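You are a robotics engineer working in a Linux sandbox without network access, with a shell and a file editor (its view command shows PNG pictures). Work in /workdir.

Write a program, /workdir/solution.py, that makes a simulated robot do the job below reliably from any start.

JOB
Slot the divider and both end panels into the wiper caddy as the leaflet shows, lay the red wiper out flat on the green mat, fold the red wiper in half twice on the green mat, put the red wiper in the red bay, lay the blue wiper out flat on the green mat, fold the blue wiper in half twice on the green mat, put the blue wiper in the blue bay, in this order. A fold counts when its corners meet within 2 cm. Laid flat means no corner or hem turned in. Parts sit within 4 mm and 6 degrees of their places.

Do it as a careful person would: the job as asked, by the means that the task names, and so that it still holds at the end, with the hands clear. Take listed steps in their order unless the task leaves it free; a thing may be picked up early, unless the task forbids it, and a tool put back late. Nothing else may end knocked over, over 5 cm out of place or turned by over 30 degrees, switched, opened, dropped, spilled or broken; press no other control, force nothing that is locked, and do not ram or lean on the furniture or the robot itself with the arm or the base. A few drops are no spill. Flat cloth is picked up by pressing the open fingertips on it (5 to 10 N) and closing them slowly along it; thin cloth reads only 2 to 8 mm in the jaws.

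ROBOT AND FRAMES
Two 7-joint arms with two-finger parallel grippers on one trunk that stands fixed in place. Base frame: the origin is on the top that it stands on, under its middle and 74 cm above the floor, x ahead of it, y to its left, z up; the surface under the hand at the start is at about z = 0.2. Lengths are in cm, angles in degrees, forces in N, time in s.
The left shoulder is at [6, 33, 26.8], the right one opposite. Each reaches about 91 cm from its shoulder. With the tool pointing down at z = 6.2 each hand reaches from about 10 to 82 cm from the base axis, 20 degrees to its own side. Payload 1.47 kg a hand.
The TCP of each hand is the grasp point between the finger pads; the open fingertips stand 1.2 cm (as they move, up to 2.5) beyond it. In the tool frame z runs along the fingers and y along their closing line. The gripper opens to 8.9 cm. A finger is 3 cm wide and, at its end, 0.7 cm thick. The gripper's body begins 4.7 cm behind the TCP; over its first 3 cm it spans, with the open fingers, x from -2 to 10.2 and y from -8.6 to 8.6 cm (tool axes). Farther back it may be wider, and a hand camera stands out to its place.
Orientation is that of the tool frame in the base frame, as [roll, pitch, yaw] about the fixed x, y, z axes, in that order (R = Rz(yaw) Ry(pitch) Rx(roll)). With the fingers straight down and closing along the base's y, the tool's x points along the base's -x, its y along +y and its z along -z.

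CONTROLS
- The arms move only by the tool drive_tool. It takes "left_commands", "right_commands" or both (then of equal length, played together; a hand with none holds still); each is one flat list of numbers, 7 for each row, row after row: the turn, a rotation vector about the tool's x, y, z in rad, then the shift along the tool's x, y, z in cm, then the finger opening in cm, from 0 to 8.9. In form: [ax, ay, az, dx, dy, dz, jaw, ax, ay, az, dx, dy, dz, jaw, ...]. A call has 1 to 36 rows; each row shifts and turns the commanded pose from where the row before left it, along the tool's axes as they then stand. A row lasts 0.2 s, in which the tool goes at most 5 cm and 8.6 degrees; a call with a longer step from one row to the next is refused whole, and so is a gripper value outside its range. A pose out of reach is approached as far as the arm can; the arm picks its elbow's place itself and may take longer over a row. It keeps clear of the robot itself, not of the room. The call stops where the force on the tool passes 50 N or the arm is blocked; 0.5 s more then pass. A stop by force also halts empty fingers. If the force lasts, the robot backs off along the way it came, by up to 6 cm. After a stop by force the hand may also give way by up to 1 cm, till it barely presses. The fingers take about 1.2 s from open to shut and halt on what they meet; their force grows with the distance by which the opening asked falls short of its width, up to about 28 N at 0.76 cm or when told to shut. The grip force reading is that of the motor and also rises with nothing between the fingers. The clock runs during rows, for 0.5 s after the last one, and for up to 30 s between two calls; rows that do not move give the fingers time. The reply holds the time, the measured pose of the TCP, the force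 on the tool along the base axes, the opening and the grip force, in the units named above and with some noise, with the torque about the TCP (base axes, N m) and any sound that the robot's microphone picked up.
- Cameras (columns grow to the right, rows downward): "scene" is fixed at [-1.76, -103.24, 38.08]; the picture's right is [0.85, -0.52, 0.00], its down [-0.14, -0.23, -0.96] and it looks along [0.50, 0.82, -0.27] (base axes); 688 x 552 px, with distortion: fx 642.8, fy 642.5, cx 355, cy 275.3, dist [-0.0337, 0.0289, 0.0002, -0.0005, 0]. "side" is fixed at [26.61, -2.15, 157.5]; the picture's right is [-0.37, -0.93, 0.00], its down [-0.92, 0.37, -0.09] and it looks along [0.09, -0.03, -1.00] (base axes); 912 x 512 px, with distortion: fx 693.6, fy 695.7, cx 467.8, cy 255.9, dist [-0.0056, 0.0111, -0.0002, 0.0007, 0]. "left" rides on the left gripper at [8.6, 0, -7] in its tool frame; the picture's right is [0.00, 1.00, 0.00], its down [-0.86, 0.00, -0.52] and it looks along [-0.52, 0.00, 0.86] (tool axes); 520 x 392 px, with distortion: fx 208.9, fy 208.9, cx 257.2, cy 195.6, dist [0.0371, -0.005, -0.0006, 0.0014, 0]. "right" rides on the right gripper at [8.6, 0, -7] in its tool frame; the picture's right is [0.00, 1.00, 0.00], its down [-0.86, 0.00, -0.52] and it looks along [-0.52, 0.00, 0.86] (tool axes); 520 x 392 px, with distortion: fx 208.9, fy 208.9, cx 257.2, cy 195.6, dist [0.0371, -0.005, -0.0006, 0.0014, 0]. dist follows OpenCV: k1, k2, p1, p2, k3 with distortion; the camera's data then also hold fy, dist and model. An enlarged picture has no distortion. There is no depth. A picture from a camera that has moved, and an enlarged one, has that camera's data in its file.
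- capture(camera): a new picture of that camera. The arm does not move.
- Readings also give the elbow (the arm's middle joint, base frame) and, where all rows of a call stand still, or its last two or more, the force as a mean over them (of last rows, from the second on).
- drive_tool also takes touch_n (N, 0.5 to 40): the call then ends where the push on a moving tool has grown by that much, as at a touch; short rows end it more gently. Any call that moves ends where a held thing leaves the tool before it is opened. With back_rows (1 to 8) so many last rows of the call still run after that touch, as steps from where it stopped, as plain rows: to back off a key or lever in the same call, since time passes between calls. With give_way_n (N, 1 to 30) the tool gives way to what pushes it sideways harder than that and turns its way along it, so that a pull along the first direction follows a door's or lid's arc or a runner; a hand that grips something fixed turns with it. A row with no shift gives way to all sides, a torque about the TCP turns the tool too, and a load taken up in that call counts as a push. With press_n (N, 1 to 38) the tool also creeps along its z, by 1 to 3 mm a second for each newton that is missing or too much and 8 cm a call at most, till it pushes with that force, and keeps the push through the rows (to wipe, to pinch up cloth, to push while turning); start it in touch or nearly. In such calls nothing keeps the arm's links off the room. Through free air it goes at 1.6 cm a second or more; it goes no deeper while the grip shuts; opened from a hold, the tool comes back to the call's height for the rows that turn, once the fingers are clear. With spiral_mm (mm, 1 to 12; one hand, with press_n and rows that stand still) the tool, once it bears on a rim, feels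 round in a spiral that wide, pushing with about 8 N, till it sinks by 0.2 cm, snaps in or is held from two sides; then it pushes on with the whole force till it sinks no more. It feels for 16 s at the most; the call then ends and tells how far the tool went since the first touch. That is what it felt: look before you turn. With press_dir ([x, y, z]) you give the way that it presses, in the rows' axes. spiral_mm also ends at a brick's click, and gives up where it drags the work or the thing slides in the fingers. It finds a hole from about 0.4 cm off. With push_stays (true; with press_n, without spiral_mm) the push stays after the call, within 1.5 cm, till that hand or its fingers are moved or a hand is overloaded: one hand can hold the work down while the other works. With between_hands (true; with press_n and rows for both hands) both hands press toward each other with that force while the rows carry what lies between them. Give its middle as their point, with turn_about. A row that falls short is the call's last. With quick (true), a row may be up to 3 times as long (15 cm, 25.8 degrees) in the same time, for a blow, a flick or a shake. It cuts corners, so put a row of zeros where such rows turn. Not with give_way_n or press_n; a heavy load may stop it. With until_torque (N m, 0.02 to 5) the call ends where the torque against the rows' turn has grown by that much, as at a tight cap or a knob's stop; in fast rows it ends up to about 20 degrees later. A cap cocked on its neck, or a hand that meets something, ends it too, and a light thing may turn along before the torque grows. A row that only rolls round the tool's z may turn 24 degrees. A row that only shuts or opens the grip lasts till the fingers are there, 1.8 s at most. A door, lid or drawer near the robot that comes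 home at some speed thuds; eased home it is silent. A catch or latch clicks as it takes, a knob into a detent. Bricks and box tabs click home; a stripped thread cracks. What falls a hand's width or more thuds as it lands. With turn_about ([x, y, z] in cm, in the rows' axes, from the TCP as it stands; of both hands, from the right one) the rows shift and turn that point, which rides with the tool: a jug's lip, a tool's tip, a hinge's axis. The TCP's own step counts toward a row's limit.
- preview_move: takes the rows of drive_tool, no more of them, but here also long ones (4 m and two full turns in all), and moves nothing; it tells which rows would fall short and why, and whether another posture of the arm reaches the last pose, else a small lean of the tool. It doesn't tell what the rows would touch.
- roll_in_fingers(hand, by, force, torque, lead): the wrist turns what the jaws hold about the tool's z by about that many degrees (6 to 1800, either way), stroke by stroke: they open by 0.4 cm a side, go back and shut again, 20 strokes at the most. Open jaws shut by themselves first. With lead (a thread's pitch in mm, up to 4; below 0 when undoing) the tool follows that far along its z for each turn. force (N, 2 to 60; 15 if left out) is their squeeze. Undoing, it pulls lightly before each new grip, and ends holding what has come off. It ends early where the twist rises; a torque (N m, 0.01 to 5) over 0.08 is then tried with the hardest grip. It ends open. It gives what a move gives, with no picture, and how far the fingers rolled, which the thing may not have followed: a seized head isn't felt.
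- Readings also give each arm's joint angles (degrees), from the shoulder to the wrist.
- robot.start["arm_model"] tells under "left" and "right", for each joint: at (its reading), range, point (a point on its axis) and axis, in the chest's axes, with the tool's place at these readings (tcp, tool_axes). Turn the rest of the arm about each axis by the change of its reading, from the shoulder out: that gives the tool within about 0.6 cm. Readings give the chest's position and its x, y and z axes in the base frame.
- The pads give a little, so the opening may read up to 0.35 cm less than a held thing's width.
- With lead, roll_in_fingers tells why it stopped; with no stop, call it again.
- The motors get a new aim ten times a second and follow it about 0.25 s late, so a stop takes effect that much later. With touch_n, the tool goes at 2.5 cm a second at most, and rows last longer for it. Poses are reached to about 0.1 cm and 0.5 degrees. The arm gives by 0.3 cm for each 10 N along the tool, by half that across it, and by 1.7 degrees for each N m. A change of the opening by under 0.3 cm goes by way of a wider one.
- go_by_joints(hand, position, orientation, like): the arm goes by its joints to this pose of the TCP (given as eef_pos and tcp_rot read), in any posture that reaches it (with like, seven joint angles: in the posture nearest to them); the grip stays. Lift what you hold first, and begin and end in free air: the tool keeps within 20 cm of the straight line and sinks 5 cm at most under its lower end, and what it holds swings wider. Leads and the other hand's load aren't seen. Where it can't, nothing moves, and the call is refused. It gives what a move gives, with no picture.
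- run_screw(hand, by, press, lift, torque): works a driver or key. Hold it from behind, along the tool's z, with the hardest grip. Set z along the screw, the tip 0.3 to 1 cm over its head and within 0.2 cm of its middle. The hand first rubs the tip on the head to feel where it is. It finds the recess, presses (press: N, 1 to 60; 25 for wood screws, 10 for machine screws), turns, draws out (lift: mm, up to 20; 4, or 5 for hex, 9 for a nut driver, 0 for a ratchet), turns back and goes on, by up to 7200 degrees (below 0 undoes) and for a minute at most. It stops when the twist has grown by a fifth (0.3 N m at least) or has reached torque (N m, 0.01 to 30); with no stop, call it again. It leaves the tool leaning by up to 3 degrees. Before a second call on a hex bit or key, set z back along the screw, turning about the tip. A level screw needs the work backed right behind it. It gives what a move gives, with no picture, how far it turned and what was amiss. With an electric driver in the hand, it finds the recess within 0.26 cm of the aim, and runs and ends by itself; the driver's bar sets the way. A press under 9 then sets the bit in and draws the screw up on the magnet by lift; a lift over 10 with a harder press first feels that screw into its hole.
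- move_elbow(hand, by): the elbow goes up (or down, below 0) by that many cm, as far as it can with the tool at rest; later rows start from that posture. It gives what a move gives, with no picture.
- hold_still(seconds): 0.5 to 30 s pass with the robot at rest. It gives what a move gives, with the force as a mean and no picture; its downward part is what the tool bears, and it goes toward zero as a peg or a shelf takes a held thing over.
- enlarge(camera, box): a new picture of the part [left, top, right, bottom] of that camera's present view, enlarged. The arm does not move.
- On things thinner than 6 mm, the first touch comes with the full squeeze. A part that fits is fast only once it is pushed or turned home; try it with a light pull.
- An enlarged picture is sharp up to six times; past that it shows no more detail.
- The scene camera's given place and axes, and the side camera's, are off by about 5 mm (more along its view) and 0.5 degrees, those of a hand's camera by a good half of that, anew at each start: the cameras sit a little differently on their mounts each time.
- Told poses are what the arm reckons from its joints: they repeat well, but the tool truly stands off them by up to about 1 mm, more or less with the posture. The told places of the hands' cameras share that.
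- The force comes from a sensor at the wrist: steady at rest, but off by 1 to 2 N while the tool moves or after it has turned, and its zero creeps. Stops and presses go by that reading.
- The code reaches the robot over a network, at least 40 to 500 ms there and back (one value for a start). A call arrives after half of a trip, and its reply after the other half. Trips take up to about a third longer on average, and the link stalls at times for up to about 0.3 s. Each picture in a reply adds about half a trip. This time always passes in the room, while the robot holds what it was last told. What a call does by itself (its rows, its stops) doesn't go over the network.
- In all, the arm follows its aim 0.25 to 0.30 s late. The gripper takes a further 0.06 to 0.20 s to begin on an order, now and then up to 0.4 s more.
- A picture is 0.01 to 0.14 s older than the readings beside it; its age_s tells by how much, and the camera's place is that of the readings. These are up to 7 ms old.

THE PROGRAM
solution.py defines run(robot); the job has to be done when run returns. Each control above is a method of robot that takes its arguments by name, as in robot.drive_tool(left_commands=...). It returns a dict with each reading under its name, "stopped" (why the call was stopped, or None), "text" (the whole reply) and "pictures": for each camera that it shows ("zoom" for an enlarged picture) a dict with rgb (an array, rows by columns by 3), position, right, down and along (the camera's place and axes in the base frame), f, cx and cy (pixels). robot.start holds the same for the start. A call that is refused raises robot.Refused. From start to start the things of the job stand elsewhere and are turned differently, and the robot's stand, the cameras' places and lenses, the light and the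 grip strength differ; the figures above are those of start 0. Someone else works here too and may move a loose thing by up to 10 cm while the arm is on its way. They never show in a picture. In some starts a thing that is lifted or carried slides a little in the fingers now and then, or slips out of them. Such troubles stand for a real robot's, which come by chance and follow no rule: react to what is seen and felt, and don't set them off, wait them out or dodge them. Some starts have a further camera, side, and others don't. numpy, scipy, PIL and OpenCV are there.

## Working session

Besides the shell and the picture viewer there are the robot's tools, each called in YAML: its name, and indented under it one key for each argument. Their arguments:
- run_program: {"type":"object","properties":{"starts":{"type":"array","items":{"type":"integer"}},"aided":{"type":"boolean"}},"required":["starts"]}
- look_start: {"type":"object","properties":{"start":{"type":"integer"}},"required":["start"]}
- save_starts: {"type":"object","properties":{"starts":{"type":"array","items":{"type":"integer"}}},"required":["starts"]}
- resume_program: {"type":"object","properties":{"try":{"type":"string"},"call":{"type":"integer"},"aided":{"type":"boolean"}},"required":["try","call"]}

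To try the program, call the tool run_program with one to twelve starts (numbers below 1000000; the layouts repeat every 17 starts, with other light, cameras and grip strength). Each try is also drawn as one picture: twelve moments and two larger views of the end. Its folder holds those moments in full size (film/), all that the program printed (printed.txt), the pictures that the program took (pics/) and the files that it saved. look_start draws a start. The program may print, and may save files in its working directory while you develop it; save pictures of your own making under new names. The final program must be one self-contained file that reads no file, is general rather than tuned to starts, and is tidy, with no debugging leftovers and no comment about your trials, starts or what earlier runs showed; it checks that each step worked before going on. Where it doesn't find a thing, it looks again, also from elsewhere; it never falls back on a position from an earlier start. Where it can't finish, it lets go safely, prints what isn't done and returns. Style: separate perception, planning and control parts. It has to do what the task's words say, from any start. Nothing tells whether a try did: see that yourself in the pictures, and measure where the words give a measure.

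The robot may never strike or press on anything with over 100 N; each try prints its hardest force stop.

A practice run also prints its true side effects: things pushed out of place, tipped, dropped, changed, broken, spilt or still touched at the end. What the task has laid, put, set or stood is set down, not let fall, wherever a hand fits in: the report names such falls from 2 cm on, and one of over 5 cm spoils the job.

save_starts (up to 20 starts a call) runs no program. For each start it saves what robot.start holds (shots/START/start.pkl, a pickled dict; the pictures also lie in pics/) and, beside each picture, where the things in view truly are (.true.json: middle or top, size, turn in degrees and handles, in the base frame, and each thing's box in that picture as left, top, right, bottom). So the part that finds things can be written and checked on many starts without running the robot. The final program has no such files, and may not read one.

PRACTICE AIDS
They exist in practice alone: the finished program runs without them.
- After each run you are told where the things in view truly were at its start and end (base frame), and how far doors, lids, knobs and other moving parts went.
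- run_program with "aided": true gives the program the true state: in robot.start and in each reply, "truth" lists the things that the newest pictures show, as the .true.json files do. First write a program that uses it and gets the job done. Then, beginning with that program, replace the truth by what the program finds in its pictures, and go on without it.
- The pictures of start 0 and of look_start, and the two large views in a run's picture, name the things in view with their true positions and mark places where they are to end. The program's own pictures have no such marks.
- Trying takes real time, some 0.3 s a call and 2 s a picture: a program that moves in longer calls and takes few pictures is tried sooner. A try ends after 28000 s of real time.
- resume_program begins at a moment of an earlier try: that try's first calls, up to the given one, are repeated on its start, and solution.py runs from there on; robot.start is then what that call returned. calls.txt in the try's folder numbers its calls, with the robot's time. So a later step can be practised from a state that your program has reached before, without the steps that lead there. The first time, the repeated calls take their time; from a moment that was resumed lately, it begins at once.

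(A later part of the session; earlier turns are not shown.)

```bash
cd /workdir; wc -l src/*.py; cat tools/mk.sh; cat src/a_head.py; cat src/d_cloth.py
```

```text
   142 src/a_head.py
   191 src/b_view.py
   213 src/c_things.py
   249 src/d_cloth.py
   708 src/e_plan.py
   321 src/f_rig.py
   453 src/g_job.py
   164 src/x_base.py
   134 src/z_dev.py
  2575 total
cd /workdir; cat src/[a-h]_*.py src/z_dev.py $(for e in "$@"; do echo exp/$e.py; done) > solution.py; cat src/[a-h]_*.py > /tmp/m.py; python -c "
import ast,sys; ast.parse(open('solution.py').read()); sys.path.insert(0,'/tmp'); import m; print('ok')"; date
"""Assemble the wiper caddy, then flatten, fold and stow the red and the blue wiper.

Parts: geometry, perception (pictures to places), planning (places to poses),
control (poses to motion) and the job that ties them together. Units: cm, degrees, N.
"""
import contextlib
import itertools
from dataclasses import dataclass, field, replace

import cv2
import numpy as np
from scipy import ndimage, optimize
from scipy.spatial.transform import Rotation

# ---------------------------------------------------------------- robot and work pieces

HANDS = ("left", "right")
OTHER = {"left": "right", "right": "left"}
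SIDE = {"left": 1, "right": -1}
SHOULDER = {"left": np.array([6.0, 33.0]), "right": np.array([6.0, -33.0])}
OPEN = 8.9
CAMERA_AT = np.array([8.6, 0.0, -7.0])
CAMERA_SLANT = 31.0

MAT_TOP = 0.2
CADDY_HALF = np.array([19.5, 9.3])
CADDY_FLOOR, CADDY_RIM = 0.6, 5.7
SLOT_PITCH = 17.8
BAY_AT = {"red": -8.9, "blue": 8.9}
LABEL_HALF = np.array([5.5, 6.5])
PANEL_HALF, FOOT_HALF = 8.9, np.array([7.5, 1.4])
PANEL_HEIGHT = {"divider": 5.0, "end panel": 8.5}
HANDLE_EDGES = (5.7, 7.5)
TOPPLED = (("divider", 105.0), ("end panel", 100.0), ("divider", 78.0), ("end panel", 80.0))
LEAFLET_SLOPE, LEAFLET_TOP, LEAFLET_SPAN = 0.58, 27.5, (-45.0, 2.5)
WIPER = 27.5


class Trouble(Exception):
    """A step did not work out; the caller may look again and retry."""


class Slipped(Trouble):
    """Something has left the fingers."""


# ---------------------------------------------------------------- geometry

DOWN = Rotation.from_euler("xyz", [180, 0, 180], degrees=True)


def norm(v):
    return np.linalg.norm(v, axis=-1)


def unit(v):
    return v / np.maximum(norm(v), 1e-9)[..., None]


def across(v):
    """The vector a quarter turn to the left of v."""
    return np.stack([-v[..., 1], v[..., 0]], -1)


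def heading(v):
    return np.degrees(np.arctan2(v[..., 1], v[..., 0]))


def along(angle):
    a = np.radians(angle)
    return np.stack([np.cos(a), np.sin(a)], -1)


def wrap(angle, period=360.0):
    return (angle + period / 2) % period - period / 2


def lift(xy, z):
    xy = np.asarray(xy, float)
    return np.concatenate([xy, np.broadcast_to(np.asarray(z, float), xy.shape[:-1])[..., None]], -1)


def fit_line(points):
    """A point on and the direction of the line through the points, outliers set aside."""
    dx, dy, x, y = cv2.fitLine(np.float32(points), cv2.DIST_HUBER, 0.05, 1e-3, 1e-3).ravel()
    return np.array([x, y], float), np.array([dx, dy], float)


def crossing(a, b):
    (p, d), (q, e) = a, b
    return p + d * ((q - p) @ across(e)) / (d @ across(e) or 1e-9)


@dataclass
class Frame:
    """A place and a turn on the table."""
    origin: np.ndarray
    angle: float

    @property
    def axes(self):
        return np.array([along(self.angle), along(self.angle + 90)])

    def out(self, local):
        return self.origin + np.asarray(local, float) @ self.axes

    def into(self, points):
        return (np.asarray(points, float) - self.origin) @ self.axes.T


def pose(xy, z, yaw, jaw, tilt=(0.0, 0.0)):
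    """[x, y, z, yaw, tilt x, tilt y, jaw]. At yaw 0 the camera is on the hand's -x side and
    the jaws close along y; yaw is not wrapped, so that it tells how the wrist is wound."""
    return np.array([xy[0], xy[1], z, yaw, tilt[0], tilt[1], jaw], float)


def leaning(direction, angle):
    """The tilt that takes the wrist toward a direction."""
    return across(np.asarray(direction, float)) * angle


def attitude(p):
    return (Rotation.from_rotvec([p[4], p[5], 0], degrees=True)
            * Rotation.from_euler("z", p[3], degrees=True) * DOWN)


def pose_from(position, rotation, like):
    """The pose of a measured tool, with the winding and the jaw of a known pose."""
    finger = rotation.apply([0, 0, 1.0])
    axis = np.cross([0, 0, -1.0], finger)
    tilt = unit(axis) * np.degrees(np.arctan2(norm(axis), -finger[2]))
    x = (Rotation.from_rotvec(tilt, degrees=True).inv() * rotation * DOWN.inv()).apply([1.0, 0, 0])
    return pose(position, position[2], like[3] + wrap(heading(x) - like[3]), like[6], tilt)


def moved(p, xy=(0.0, 0.0), dz=0.0, z=None, jaw=None):
    q = p.copy()
    q[:2] += xy
    q[2] = q[2] + dz if z is None else z
    if jaw is not None:
        q[6] = jaw
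    return q


# ---------------------------------------------------------------- perception: wipers

STEP = 0.25
CLOTH_TOP = 0.45


def patch(middle, u, along_span, across_span, step=0.15):
    """A grid of points round a place, with its rows along a direction."""
    a, b = np.meshgrid(np.arange(*along_span, step), np.arange(*across_span, step), indexing="ij")
    return middle + a[..., None] * u + b[..., None] * across(u)


class Surface:
    """The shading of a wiper in a picture. It shows rucks, and where one layer ends on another."""

    def __init__(self, view, border):
        scale = view.focal[0] / view.eye[2]
        mask = cv2.fillPoly(np.zeros(view.rgb.shape[:2], np.uint8), [np.int32(border)], 1)
        self.view, self.shade = view, np.log(view.rgb.sum(-1) + 30)
        self.depth = np.float32(ndimage.distance_transform_edt(mask) / scale)
        self.edges = ndimage.gaussian_gradient_magnitude(self.shade, max(1.0, 0.12 * scale)) * scale
        self.grain = float(np.percentile(self.edges[mask > 0], 25))

    def at(self, image, xy):
        return self.view.sample(image, self.view.project(lift(xy, CLOTH_TOP)))

    def clutter(self, xy):
        """How strong the edges among these points are, above the grain: near 0 on one smooth layer."""
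        edges = self.at(self.edges, xy)[self.at(self.depth, xy) > 0.45]
        return max(0.0, float(np.percentile(edges, 96)) - 3 * self.grain) if edges.size > 5 else 1.0


@dataclass
class Corner:
    """A tip of an outline. Its arms point away from it, forward and backward along the outline."""
    index: int
    point: np.ndarray
    forward: np.ndarray
    backward: np.ndarray
    roughness: float
    clutter: float

    @property
    def angle(self):
        return float((heading(self.backward) - heading(self.forward)) % 360)

    @property
    def inward(self):
        return along(heading(self.forward) + self.angle / 2)

    @property
    def doubt(self):
        """Near 0 for a square, crisp and smooth tip such as a corner of the cloth itself."""
        return max((self.angle - 93) / 13, (80 - self.angle) / 60, 0.0) + min(self.roughness, 0.6) + min(self.clutter, 0.8)


class Outline:
    """A wiper's silhouette on the table, counter-clockwise in even steps."""

    def __init__(self, view, border):
        points = view.ground(border, CLOTH_TOP)
        if cv2.contourArea(np.float32(points), oriented=True) < 0:
            points = points[::-1]
        points = ndimage.gaussian_filter1d(points, 0.8, axis=0, mode="wrap")
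        closed = np.concatenate([points, points[:1]])
        way = np.concatenate([[0], np.cumsum(norm(np.diff(closed, axis=0)))])
        stations = np.arange(0, way[-1], STEP)
        self.points = np.stack([np.interp(stations, way, closed[:, k]) for k in (0, 1)], -1)
        self.middle, self.cover = (points.min(0) + points.max(0)) / 2, area_of(points) / WIPER ** 2
        self.whole = bool(view.shows(lift(points, CLOTH_TOP), margin=3).all())
        self.surface = Surface(view, border)

    def stretch(self, start, end):
        return self.points[np.arange(start, end + 1) % len(self.points)]

    def between(self, a, b):
        return self.stretch(a.index, a.index + (b.index - a.index) % len(self.points))

    def corner(self, index, arm=3.0):
        n, tip = int(arm / STEP), self.points[index]
        arms = self.stretch(index + 2, index + n), self.stretch(index - n, index - 2)
        lines = [fit_line(points) for points in arms]
        lines = [(p, d * np.sign((p - tip) @ d)) for p, d in lines]
        roughness = max(np.abs((points - p) @ across(d)).max() for points, (p, d) in zip(arms, lines))
        point = crossing(*lines) if abs(lines[0][1] @ across(lines[1][1])) > 0.2 else tip
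        blunt = norm(point - tip)
        return Corner(index, point if blunt < 0.5 else tip, lines[0][1], lines[1][1],
                      roughness + max(0.0, min(blunt, 1.5) - 0.25),
                      self.surface.clutter(patch(tip, lines[0][1], (-2.2, 2.2), (-2.2, 2.2))))

    def corners(self, widest=140):
        """The convex tips."""
        turn = sum(wrap(heading(np.roll(self.points, -n, 0) - self.points)
                        - heading(self.points - np.roll(self.points, n, 0))) for n in (3, 7)) / 2
        peaks = (turn == ndimage.maximum_filter1d(turn, 13, mode="wrap")) & (turn > 30)
        return [c for c in map(self.corner, np.flatnonzero(peaks)) if c.angle < widest]

    def farthest(self, direction):
        """The corner that stands out most in a direction."""
        return self.corner(int((self.points @ direction).argmax()))

    def box(self, angle):
        """The four corners of a roughly oblong outline, counter-clockwise from the near right one."""
        return [self.farthest(along(angle + turn)) for turn in (225, 315, 45, 135)]

    def turn(self):
        return float(wrap(cv2.minAreaRect(np.float32(self.points))[2], 90))


def find_wiper(view, colour, allowed):
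    """The largest patch of the colour whose middle is at an allowed place, or None."""
    mask = cv2.morphologyEx(np.uint8(view.tint(colour) > TINT_LEAST[colour]), cv2.MORPH_CLOSE, np.ones((3, 3)))
    found = [(border, view.ground(border, CLOTH_TOP))
             for border in blobs(cv2.morphologyEx(mask, cv2.MORPH_OPEN, np.ones((2, 2))), 150)]
    found = [(area_of(points), border) for border, points in found if area_of(points) > 25 and allowed(np.median(points, 0))]
    return Outline(view, max(found, key=lambda item: item[0])[1]) if found else None


@dataclass
class Sheet:
    """An outline read as a wiper lying open. Side k (right, far, left, near) follows corner k."""
    corners: list
    frame: Frame
    cover: float
    shortfall: float
    dents: np.ndarray
    rucks: np.ndarray
    square_corners: np.ndarray

    @property
    def points(self):
        return np.array([corner.point for corner in self.corners])

    @property
    def curls(self):
        """How far each corner is from where its sides lead."""
        return norm(self.square_corners - self.points)

    @property
    def fault(self):
        """How far a corner or a side is from where a flat square has it, at the worst."""
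        return max(self.shortfall, float(self.dents.max()), 22 * (1 - self.cover))

    @property
    def open(self):
        """It lies spread, though a hem may be rolled or rucked."""
        return self.cover > 0.81 and self.dents.max() < 2.6 and self.shortfall < 3.2


def read_sheet(outline):
    corners = outline.box(outline.turn())
    points = np.array([c.point for c in corners])
    square = np.array([[-1, -1], [1, -1], [1, 1], [-1, 1]]) * WIPER / 2
    frame = Frame(points.mean(0), float(np.mean(wrap(heading(points - points.mean(0)) - heading(square)))))
    dents, rucks, lines = [], [], []
    for a, b in zip(corners, corners[1:] + corners[:1]):
        u, side = unit(b.point - a.point), outline.between(a, b)
        lines.append(fit_line(side[len(side) // 5:len(side) - len(side) // 5]) if len(side) > 4 else (a.point, u))
        dents.append(np.abs((side - a.point) @ across(u)).max())
        rucks.append(outline.surface.clutter(patch((a.point + b.point) / 2, u, (-8.0, 8.0), (-1.0, 4.0))))
    return Sheet(corners, frame, outline.cover, float(norm(frame.out(square) - points).max()), np.array(dents), np.array(rucks),
                 np.array([crossing(lines[k - 1], lines[k]) for k in range(4)]))


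def likely_corners(outline, trail, skip):
    """The tips, those first that are most likely corners of the cloth; what trailed in a lay is one."""
    def doubt(tip):
        offset = tip.point - outline.middle
        return tip.doubt - norm(offset) / 4 - (0 if trail is None else offset @ trail)

    tips = sorted(outline.corners(), key=doubt) or [outline.farthest(np.array([1.0, 0.0]))]
    skip %= len(tips)
    return tips[skip:] + tips[:skip]


def tip_pairs(outline, trail, hung_from):
    """Pairs of tips to hang the wiper from next, as (doubt, first, second, whether a hem joins them), best first.

    The tip that trailed in the last lay is a corner of the cloth. A wiper that hung from one tip is furled,
    so it is next hung from its two ends; then a hem joins the trailing tip to either of these.
    """
    tips, found = outline.corners(), []
    if len(tips) < 2 or (trail is None and outline.cover < 0.42):
        return []
    trail = np.zeros(2) if trail is None else trail
    tail = max(tips, key=lambda tip: tip.point @ trail - tip.doubt / 2)
    furled = hung_from == "tip" and outline.cover < 0.5
    for a, b in itertools.permutations(tips, 2):
        length, edge = norm(b.point - a.point), outline.between(a, b)
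        sure = length > 17 and max(a.doubt, b.doubt) < 0.4
        if 13 < length < WIPER + 2 and len(edge) * STEP < 1.5 * length and (sure or not furled):
            bulge = ((edge - a.point) @ -across(unit(b.point - a.point))).max()
            behind = sorted((tail.point - tip.point) @ trail for tip in (a, b))
            found.append((bulge / 1.5 + abs(WIPER - 0.5 - length) / 7 + (min(a.doubt, 3) + min(b.doubt, 3)) / 1.8
                          + max(0.0, behind[0] - 1.5) / 2 + behind[1] / 20, a, b, True))
    for side in (1, -1) if hung_from == "ends" else ():
        end = max(tips, key=lambda tip: side * tip.point @ across(trail) - tip.doubt)
        if norm(end.point - tail.point) > 12 and (tail.point - end.point) @ trail > 4:
            found.append((0.6 + end.doubt / 2, *(tail, end)[::side], True))
    head = max(tips, key=lambda tip: norm(tip.point - tail.point) - tip.doubt / 2)
    if hung_from == "tip" and norm(head.point - tail.point) > 21:
        found.append((4.0, tail, head, False))
    return sorted((pair for pair in found if pair[0] < (4.5 if trail.any() else 2.5)), key=lambda pair: pair[0])


@dataclass
class Folded:
    """An outline read as a folded wiper. Its frame's x leads from the open side to the crease; the depths are
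    its extents that way, and the widths its extents across that at the open side and at the crease."""
    frame: Frame
    depths: np.ndarray
    widths: np.ndarray

    def middle_line(self):
        return self.frame.out([[-self.depths[1] / 2, 0.0], [self.depths[1] / 2, 0.0]])

    def misfit(self, width):
        """How far apart the layers' corners may lie, judging by what the outline has over that of a true fold."""
        short = max(0.0, WIPER / 2 - 1.0 - self.depths.min(), width - 1.0 - self.widths[0])
        return max(2 * (self.depths.max() - WIPER / 2 + 0.2), self.widths[0] - width, 2 * short)


def read_folded(outline, creaseward):
    def edges(axis, middle, half):
        band = local[np.abs(local[:, 1 - axis] - middle) < half, axis]
        if not (band < 0).any() or not (band > 0).any():
            raise Trouble("the wiper does not lie folded")
        return np.array([np.median(band[band < 0]), np.median(band[band > 0])])

    frame = Frame(outline.points.mean(0), heading(creaseward) + wrap(outline.turn() - heading(creaseward), 90))
    for _ in range(2):
        local = frame.into(outline.points)
        x, y = np.abs(local).max(0) - 2.6
        sides, ends = np.array([edges(0, at, 1.5) for at in (-y, 0.0, y)]), np.array([edges(1, at, 1.2) for at in (-x, x)])
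        frame = Frame(frame.out([sides[1].mean(), ends[0].mean()]), frame.angle - heading(np.array([2 * y, (sides[2] - sides[0]).mean()])))
    return Folded(frame, np.ptp(sides, axis=1), np.ptp(ends, axis=1))


def is_label(outline, bay):
    """Whether an outline in a bay is that of the bay's own label."""
    return bool((np.abs(np.abs(bay.into(outline.points)).max(0) - LABEL_HALF) < 0.6).all())


def lies_folded(outline, bay, enough):
    """Whether an outline lies within a bay and is a square of half a wiper's side."""
    sides = np.array(cv2.minAreaRect(np.float32(outline.points))[1])
    return bool(np.abs(bay.into(outline.points)).max() < 10.0 and (np.abs(sides - WIPER / 2 - 0.5) < enough + 1.0).all())
```

```bash
cd /workdir; cat src/g_job.py
```

```text
# ---------------------------------------------------------------- the job: survey and assembly

SURE_PANEL = 0.42
FOLD_LIMITS = (2.4, 2.6, 2.8, 3.0, 3.2, 3.4)


class Job:
    def __init__(self, robot):
        self.rig, self.table = Rig(robot), Table()
        self.loose = []

    def retry(self, step, *arguments, tries=3):
        for attempt in range(tries):
            try:
                return step(*arguments)
            except Trouble as trouble:
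                self.let_go()
                if attempt == tries - 1:
                    raise trouble

    def attempt(self, step, *arguments):
        """Try a step once; what came of it is for a look to tell."""
        try:
            step(*arguments)
        except Trouble:
            self.let_go()

    def let_go(self):
        """Set down whatever the hands hold, open them and lift them clear."""
        rig = self.rig
        shut, holding = [hand for hand in HANDS if rig.at[hand][6] == 0], list(filter(rig.holds, HANDS))
        steps = []
        if holding and self.table.mat:
            spot, _ = self.table.spot()
            middle = np.mean([rig.at[hand][:2] for hand in holding], 0)
            if max(rig.at[hand][2] for hand in holding) > 7:
                steps.append(lambda: rig.shift(holding, z=32.0, speed=2.5))
                steps.append(lambda: rig.shift(holding, spot.origin - middle, speed=2.5))
            steps.append(lambda: rig.shift(holding, z=3.4, speed=0.5, touch_n=6.0))
        steps.append(lambda: shut and rig.shift(shut, jaw=3.5, rows=4))
        steps += [lambda hand=hand: rig.at[hand][2] < TRAVEL_HEIGHT and rig.shift([hand], z=TRAVEL_HEIGHT) for hand in HANDS]
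        steps += [lambda hand=hand: crosses_trunk(hand, rig.at[hand]) and rig.shift([hand], (7.0, 8.0 * SIDE[hand])) for hand in HANDS]
        steps += [lambda hand=hand: clearance(rig.at) < 6 and rig.shift([hand], (0.0, 12.0 * SIDE[hand])) for hand in HANDS]
        for step in steps:
            with contextlib.suppress(Trouble):
                step()

    def survey(self):
        """Find the caddy, and by its labels the true place of each hand's camera."""
        rig, table, views = self.rig, self.table, []
        rig.travel({hand: viewpoint(hand, np.array([34.0, 30.0 * SIDE[hand]]), 44, 20 * SIDE[hand])
                    for hand in HANDS}, height=30.0)
        sightings = itertools.chain(
            (rig.view(hand, None) for hand in rig.eyes),
            (rig.look(table, (36.0, y), 44, box=None) for y in (-45.0, -15.0, 15.0, 45.0)))
        table.caddy = next(filter(None, map(find_caddy, sightings)), None)
        if table.caddy is None:
            raise Trouble("the caddy was not found")
        for hand in rig.eyes:
            stations = ((90, 27), (180, 36), (270, 27)) if hand == rig.eyes[0] else ((90, 32),)
            for turn, height in stations:
                try:
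                    views.append(rig.look(table, table.caddy.origin, height, [table.caddy.angle + SIDE[hand] * turn], [hand]))
                except Trouble:
                    continue
                if len(views) == 1:
                    table.caddy = find_caddy(views[0]) or table.caddy
        table.caddy, errors = fit_caddy(views, table.caddy, hands=sorted({view.hand for view in views}))
        rig.errors.update(errors)

    def look_over_mat(self, shift=0.0):
        """Measure the mat and find the panels that stand about."""
        rig, table = self.rig, self.table
        views = [rig.look(table, table.caddy.out([-9.0 + shift, 27.0 + 5 * k]), 40,
                          [table.caddy.angle + turn, table.caddy.angle + turn + 180], box=None)
                 for k, turn in enumerate((270, 0))]
        table.mat = find_mat(views, table.caddy)
        self.loose = find_panels(views, table.beside_caddy)
        return views

    def standing(self):
        return [panel for panel in self.loose if panel.score > SURE_PANEL]

    def stand_up(self, views):
        """Work on a toppled panel, of two that lie on each other the upper one; tells whether there was one."""
        toppled = [p for p in find_panels(views, self.table.beside_caddy, toppled=True) if p.score > 0.5]
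        for panel in sorted(toppled, key=lambda p: p.tilt > 90):
            others = [p for p in self.standing() + toppled if p is not panel]
            if self.right(panel, others) or self.right(panel.reversed(), others):
                return True
        return False

    def right(self, panel, others):
        """Set a toppled panel on its foot, or first take it where there is room for that; tells whether either worked."""
        try:
            for hand, flip in righting_ways(self.table, panel, others):
                path = righting_path(hand, panel, flip)
                if self.rig.prepare({hand: path}):
                    return self.rig.right_panel(hand, righting_path(hand, self.inspect(hand, panel, path[0][3]), flip))
            return self.move_aside(panel, others)
        except Trouble:
            self.let_go()
            return False

    def choose_panel(self, kind, slot):
        """A standing panel of a kind; for the far slot the farther one of two."""
        def fitting():
            return [p for p in self.standing() if p.kind == kind]

        for shift in (0.0, -8.0, 6.0, -14.0):
            if fitting() and sum(p.kind == "divider" for p in self.standing()) == (kind == "divider"):
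                break
            try:
                views = self.look_over_mat(shift)
                for _ in range(3):
                    if fitting() or not self.stand_up(views):
                        break
                    views = self.look_over_mat(shift)
            except Trouble:
                self.let_go()
        if not fitting():
            raise Trouble(f"no standing {kind} was found")
        return max(fitting()[:2 if slot > 0 else 1], key=lambda p: p.frame.origin[0])

    def inspect(self, hand, panel, yaw):
        """Look down on a panel; gives it as it stands now."""
        view = self.rig.look(self.table, panel.frame.origin - 2.5 * along(yaw), 27.0 if panel.tilt else panel.top + 19.0,
                             [yaw, yaw + 180, yaw + 90, yaw - 90], [hand])
        panel = measure_panel(view, panel)
        if panel.score < SURE_PANEL:
            raise Trouble(f"the {panel.kind} has been moved")
        return panel

    def see_slot(self, kind, slot):
        """Look into the caddy and take up where it stands now; gives what is seen of the panel at its slot."""
        rig, table = self.rig, self.table
        view = rig.look(table, table.caddy.out([0.5 * slot, 0.0]), 33.0, [table.caddy.angle + 90, table.caddy.angle + 270])
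        caddy = follow_caddy(view, table.caddy, "red" if slot < 0 else "blue")
        table.caddy, _ = fit_caddy([view], caddy)
        return measure_panel(view, seated(table, kind, slot))

    def plan_transfer(self, panel, goal, others, ends):
        """The hand, its hold on the panel, its pose at the pick and its way to the goal."""
        rig = self.rig
        for (hand, take, put, pitch, offset), end in itertools.product(transfers(self.table, panel, goal, others), ends):
            pick, place = panel_grip(hand, panel, take, pitch, offset), panel_grip(hand, goal, put, pitch, offset)
            way = way_into_slot(place, goal, end) if end else [place]
            if rig.prepare({hand: [pick, *route(hand, pick, way[0], place[2] + CARRY_OVER), *way[1:]]}):
                return hand, (take, pitch, offset), pick, way
        return None

    def pick_up(self, panel, hand, hold, pick, way):
        """Look at the panel once more and take it; gives the pose of the pick."""
        pick = panel_grip(hand, self.inspect(hand, panel, pick[3]), *hold)
        self.rig.make_room(hand, [pick, way[0]])
        self.rig.take_panel(hand, pick)
        return pick

    def move_aside(self, panel, others):
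        """Take a panel to a free place of the mat; tells whether a hand reaches it."""
        plan = self.plan_transfer(panel, set_aside(self.table, panel, others), others, (0,))
        if plan:
            self.pick_up(panel, *plan)
            self.rig.stand_panel(plan[0], plan[3][0])
        return bool(plan)

    def clear_round(self, panel, others):
        """Stand the nearest of the other panels elsewhere."""
        for other in sorted(others, key=panel.distance):
            if panel.distance(other) < 9 and self.move_aside(other, [p for p in [panel, *others] if p is not other]):
                return
        raise Trouble(f"the {panel.kind} is out of reach")

    def take_out(self, kind, slot):
        """Lift out a panel that has come to rest askew in its slot, and stand it on the mat."""
        self.look_over_mat()
        panel, others, self.loose = replace(seated(self.table, kind, slot), floor=CADDY_RIM / 2 + 0.3), self.standing(), []
        plan = self.plan_transfer(panel, set_aside(self.table, panel, others), others, (0,))
        if plan:
            hand, _, pick, way = plan
            self.rig.take_panel(hand, pick)
            self.rig.stand_panel(hand, way[0])

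    def insert(self, kind, slot, ends):
        rig, panel = self.rig, self.choose_panel(kind, slot)
        others, self.loose = [p for p in self.standing() if p is not panel], []
        plan = self.plan_transfer(panel, seated(self.table, kind, slot), others, ends)
        if plan is None:
            self.clear_round(panel, others)
            return
        hand, way, pick = plan[0], plan[3], self.pick_up(panel, *plan)
        if not rig.slot_panel(hand, way):
            rig.stand_panel(hand, pick)
            raise Trouble(f"the {kind} does not go into its slot")
        rig.release_panel(hand)
        self.loose = others

    def fit_panel(self, kind, slot):
        for ends in ((1, -1), (-1, 1)) * 3:
            self.attempt(self.insert, kind, slot, ends)
            seen = self.retry(self.see_slot, kind, slot)
            if sits_at(seen, seated(self.table, kind, slot)):
                return
            if seen.score > 0.24:
                self.attempt(self.take_out, kind, slot)
        raise Trouble(f"the {kind} is not in its slot")

    # ------------------------------------------------------------ the job: laying a wiper flat

    def see_wiper(self, colour):
        """The wiper's outline from above, looked for round the mat if it is not where it was."""
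        rig, table = self.rig, self.table
        spot, _ = table.spot()
        beside = [table.mat.frame.out([x, 14.0]) for x in (12.0, 26.0)]
        places = [table.sighted[colour]] if colour in table.sighted else []
        for place in places + beside + [spot.origin, table.mat.frame.out([15.0, 30.0])]:
            outline = None
            for height in (40, 40, 48):
                try:
                    view = rig.look(table, place, height, spot.angle + np.arange(0, 360, 90), box=None)
                except Trouble:
                    break
                outline = find_wiper(view, colour, table.beside_caddy)
                if outline is None:
                    break
                if outline.whole and norm(outline.middle - place) < 8:
                    outline = find_wiper(rig.view(view.hand, view.box_round(outline)), colour, table.beside_caddy) or outline
                    break
                place = outline.middle
            if outline is not None:
                table.sighted[colour] = outline.middle
                return outline
        raise Trouble(f"the {colour} wiper was not found")

    def workable(self, paths):
        """Whether the hands have room and reach for their paths; if so, they are ready for them."""
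        return all(self.table.suits(hand, path) for hand, path in paths.items()) and self.rig.prepare(paths)

    def stroke(self, strokes):
        """Make the strokes together; tells whether the hands reach them."""
        for paths in stroking_ways(self.table, strokes, self.rig.at):
            if self.workable(paths):
                self.rig.stroke(paths)
                return True
        return False

    def hang(self, hold, frame, most, x=0.0, lean=0.0):
        """Let the pinched wiper hang free, and draw it taut between the hands."""
        paths = hold.lifting(frame, x, lean)
        self.rig.move({hand: path[:1] for hand, path in paths.items()}, speed=2.0)
        self.rig.move({hand: path[1:] for hand, path in paths.items()}, speed=2.5, turn=5.0)
        hold.spread = self.rig.tauten(most)

    def lay_from_tip(self, colour, outline, past):
        """Hang the wiper from one tip and lay it out along the mat."""
        rig, table = self.rig, self.table
        for tip in likely_corners(outline, past.trail, past.setbacks):
            pinch = on_one_layer(tip_pinch(tip), tip, outline.surface, 0.0)
            for hand, grip, way, ahead in kite_ways(table, pinch, rig.at)[:3]:
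                if rig.prepare({hand: [grip, *way]}):
                    rig.pinch({hand: grip}, {hand: pinch.outward})
                    table.sighted[colour], past.trail = (way[4][:2] + way[-1][:2]) / 2, None
                    rig.move({hand: way[:4]}, speed=3.5)
                    rig.move({hand: way[4:]}, speed=2.2)
                    rig.release_cloth([hand])
                    past.laid(-ahead, "tip")
                    return
        raise Trouble("no tip of the wiper is in reach")

    def lay_from_pair(self, colour, pinches, is_hem, past):
        """Hang the wiper from two tips and lay it out across the mat; tells whether the hands reach these."""
        rig = self.rig
        for hold, way, spot in spreading_ways(self.table, pinches, is_hem):
            (x, _, lean), spread = way[0], max(0.0, (24.0 if is_hem else 32.0) - hold.gap()) / 2
            grips, lifting, laying = hold.grips(), hold.lifting(spot, x, lean), replace(hold, spread=spread).paths(spot, way)
            if self.workable({hand: [grips[hand], *lifting[hand], *laying[hand]] for hand in HANDS}):
                rig.pinch(grips, hold.outward(hold.frame))
                self.table.sighted[colour], past.trail = spot.origin, None
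                self.hang(hold, spot, spread + 2.0, x, lean)
                rig.move(hold.paths(spot, way[1:]), speed=1.8)
                rig.release_cloth(HANDS)
                past.laid(np.sign(x) * along(spot.angle), "hem" if is_hem else "ends")
                return True
        return False

    def lay_anew(self, colour, outline, past):
        """Lay the wiper from two tips, or else from one. Where that does not open it, take it otherwise than before."""
        if past.hem_lays < (3 if outline.cover < 0.6 else 6):
            deeper = 4.5 * (past.hem_lays in (3, 5))
            for _, first, second, is_hem in tip_pairs(outline, past.trail, past.hung_from)[past.setbacks:past.setbacks + 4]:
                if self.lay_from_pair(colour, pair_pinches(first, second, is_hem, outline.surface, deeper), is_hem, past):
                    return
        self.lay_from_tip(colour, outline, past)

    def iron(self, sheet, past):
        """Smooth out the corners that curl; tells whether there was one to smooth."""
        done = False
        for k in curled_corners(sheet, past):
            corner = sheet.square_corners[k]
            for hand, path in ironing_ways(self.table, corner, unit(corner - sheet.frame.origin), self.rig.at):
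                if self.workable({hand: path}):
                    past.ironed.append(k)
                    self.rig.stroke({hand: path}, rows=12)
                    done = True
                    break
        return done

    def slide(self, colour, sheet, past):
        """Draw an open wiper along the mat; tells whether there was a slide to make."""
        for side, shift in slides_for(self.table, sheet, past) if past.slides < (7 if sheet.fault < 1.35 else 4) else ():
            past.slides += 1
            if any(map(self.stroke, slide_strokes(sheet, side, shift))):
                self.table.sighted[colour] = sheet.frame.origin + shift
                return True
            past.slides -= 1
        return False

    def flatten(self, colour, creaseward):
        """Work on the wiper till it lies flat on the mat; gives it as it lies. A folded one is taken at its open side."""
        past = Progress(trail=None if creaseward is None else -creaseward)
        for _ in range(45):
            try:
                outline = self.see_wiper(colour)
                sheet = read_sheet(outline)
                if self.iron(sheet, past):
                    continue
                if lies_flat(self.table, outline, sheet, past.slides):
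                    return sheet
                if not self.slide(colour, sheet, past):
                    self.lay_anew(colour, outline, past)
            except Trouble:
                self.let_go()
                past.setbacks += 1
        raise Trouble(f"the {colour} wiper does not come to lie flat")

    # ------------------------------------------------------------ the job: folding and stowing

    def fold(self, colour, options):
        """Make the first of the folds that the hands get through; gives the way to its crease."""
        rig = self.rig
        fold = next((fold for fold in options if self.workable(fold.whole_paths())), None)
        if fold is None:
            raise Trouble("the hands do not reach the middle of the wiper")
        if fold.peel:
            rig.peel(fold.peeling(), fold.hold.grips())
        else:
            rig.touch_down(fold.hold.grips())
        if rig.shut(HANDS):
            raise Trouble("the pinch missed the cloth")
        self.table.sighted[colour] = fold.result.origin
        rig.lay_over(fold.paths(), fold.result.axes[0])
        return fold.result.axes[0]

    def check_fold(self, colour, creaseward, width, enough):
        """The folded wiper as it lies, if its corners meet well enough."""
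        outline = self.see_wiper(colour)
        folded = read_folded(outline, creaseward)
        if folded.misfit(width) > enough or self.table.on_mat(outline) < 0.85:
            raise Trouble("the corners of the fold do not meet")
        return folded

    def fold_twice(self, colour):
        """Lay the wiper flat and fold it twice, anew until the folds are good; gives the way to the last crease."""
        creaseward = None
        for enough in FOLD_LIMITS:
            sheet, creaseward = self.flatten(colour, creaseward), None
            try:
                creaseward = self.fold(colour, first_folds(self.table, sheet))
                strip = self.check_fold(colour, creaseward, WIPER, enough)
                creaseward = self.fold(colour, second_folds(self.table, strip, colour))
                return self.check_fold(colour, creaseward, WIPER / 2, enough).frame.axes[0]
            except Trouble:
                self.let_go()
        raise Trouble(f"the corners of the {colour} wiper do not come to meet")

    def look_into_bay(self, colour):
        bay = self.table.bay(colour)
        return self.rig.look(self.table, bay.origin, 33.0, [bay.angle + 90, bay.angle + 270])

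    def stow(self, colour, creaseward):
        """Take the folded wiper by its crease and tow it into its bay."""
        rig, table = self.rig, self.table
        self.retry(self.find_caddy_again, colour)
        for hand, sweep, way, ahead in stowing_ways(table, colour, read_folded(self.see_wiper(colour), creaseward)):
            if rig.prepare({hand: sweep[:1] + way}):
                rig.sweep_up({hand: sweep})
                rig.move({hand: way}, speed=1.0, turn=5.0)
                rig.shift([hand], 0.5 * ahead, jaw=2.4, rows=5)
                rig.shift([hand], z=TRAVEL_HEIGHT + 3)
                return
        raise Trouble(f"the {colour} bay is out of reach")

    def find_caddy_again(self, colour):
        view = self.look_into_bay(colour)
        self.table.caddy, _ = fit_caddy([view], follow_caddy(view, self.table.caddy, colour), [colour])

    def bay_content(self, colour):
        """The outline of the wiper in its bay, or None if the bay shows no more than its label."""
        bay = self.table.bay(colour)
        outline = find_wiper(self.look_into_bay(colour), colour, lambda xy: norm(xy - bay.origin) < 12)
        return outline if outline and not is_label(outline, bay) else None

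    def unstow(self, colour):
        """Take the wiper out of its bay and back to the mat."""
        rig = self.rig
        for hand, grip, way in unstowing_ways(self.table, colour):
            if rig.prepare({hand: [grip, *way]}):
                rig.pinch({hand: grip}, {hand: along(grip[3] + 90)})
                rig.move({hand: way}, speed=2.0)
                rig.release_cloth([hand])
                self.table.sighted[colour] = way[-1][:2]
                return
        raise Trouble(f"the {colour} bay is out of reach")

    def put_away(self, colour):
        """Flatten, fold and stow a wiper; what goes wrong on the way is done over from the start."""
        for enough in (1.3, 1.6, 1.9):
            creaseward = self.fold_twice(colour)
            self.attempt(self.stow, colour, creaseward)
            outline = self.retry(self.bay_content, colour)
            if outline and lies_folded(outline, self.table.bay(colour), enough):
                return
            if outline:
                self.retry(self.unstow, colour)
        raise Trouble(f"the {colour} wiper does not come to lie folded in its bay")

    def park(self):
        self.let_go()
        with contextlib.suppress(Trouble):
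            self.rig.move(self.rig.routes({hand: wound_like(hand, resting(hand), self.rig.at[hand]) for hand in HANDS}))

    def steps(self):
        yield "find the caddy", lambda: self.retry(self.survey)
        for kind, slot in SLOTS:
            yield f"slot in the {kind} at {slot:+.0f} cm", lambda kind=kind, slot=slot: self.fit_panel(kind, slot)
        yield "measure the cleared mat", lambda: self.retry(self.look_over_mat)
        for colour in BAY_AT:
            yield f"flatten, fold and stow the {colour} wiper", lambda colour=colour: self.put_away(colour)


def run(robot):
    job = Job(robot)
    to_do = list(job.steps())
    try:
        while to_do:
            to_do[0][1]()
            del to_do[0]
    except Trouble as trouble:
        print(f"Stopped: {trouble}. Not done: {'; '.join(name for name, _ in to_do)}.")
    finally:
        job.park()
```

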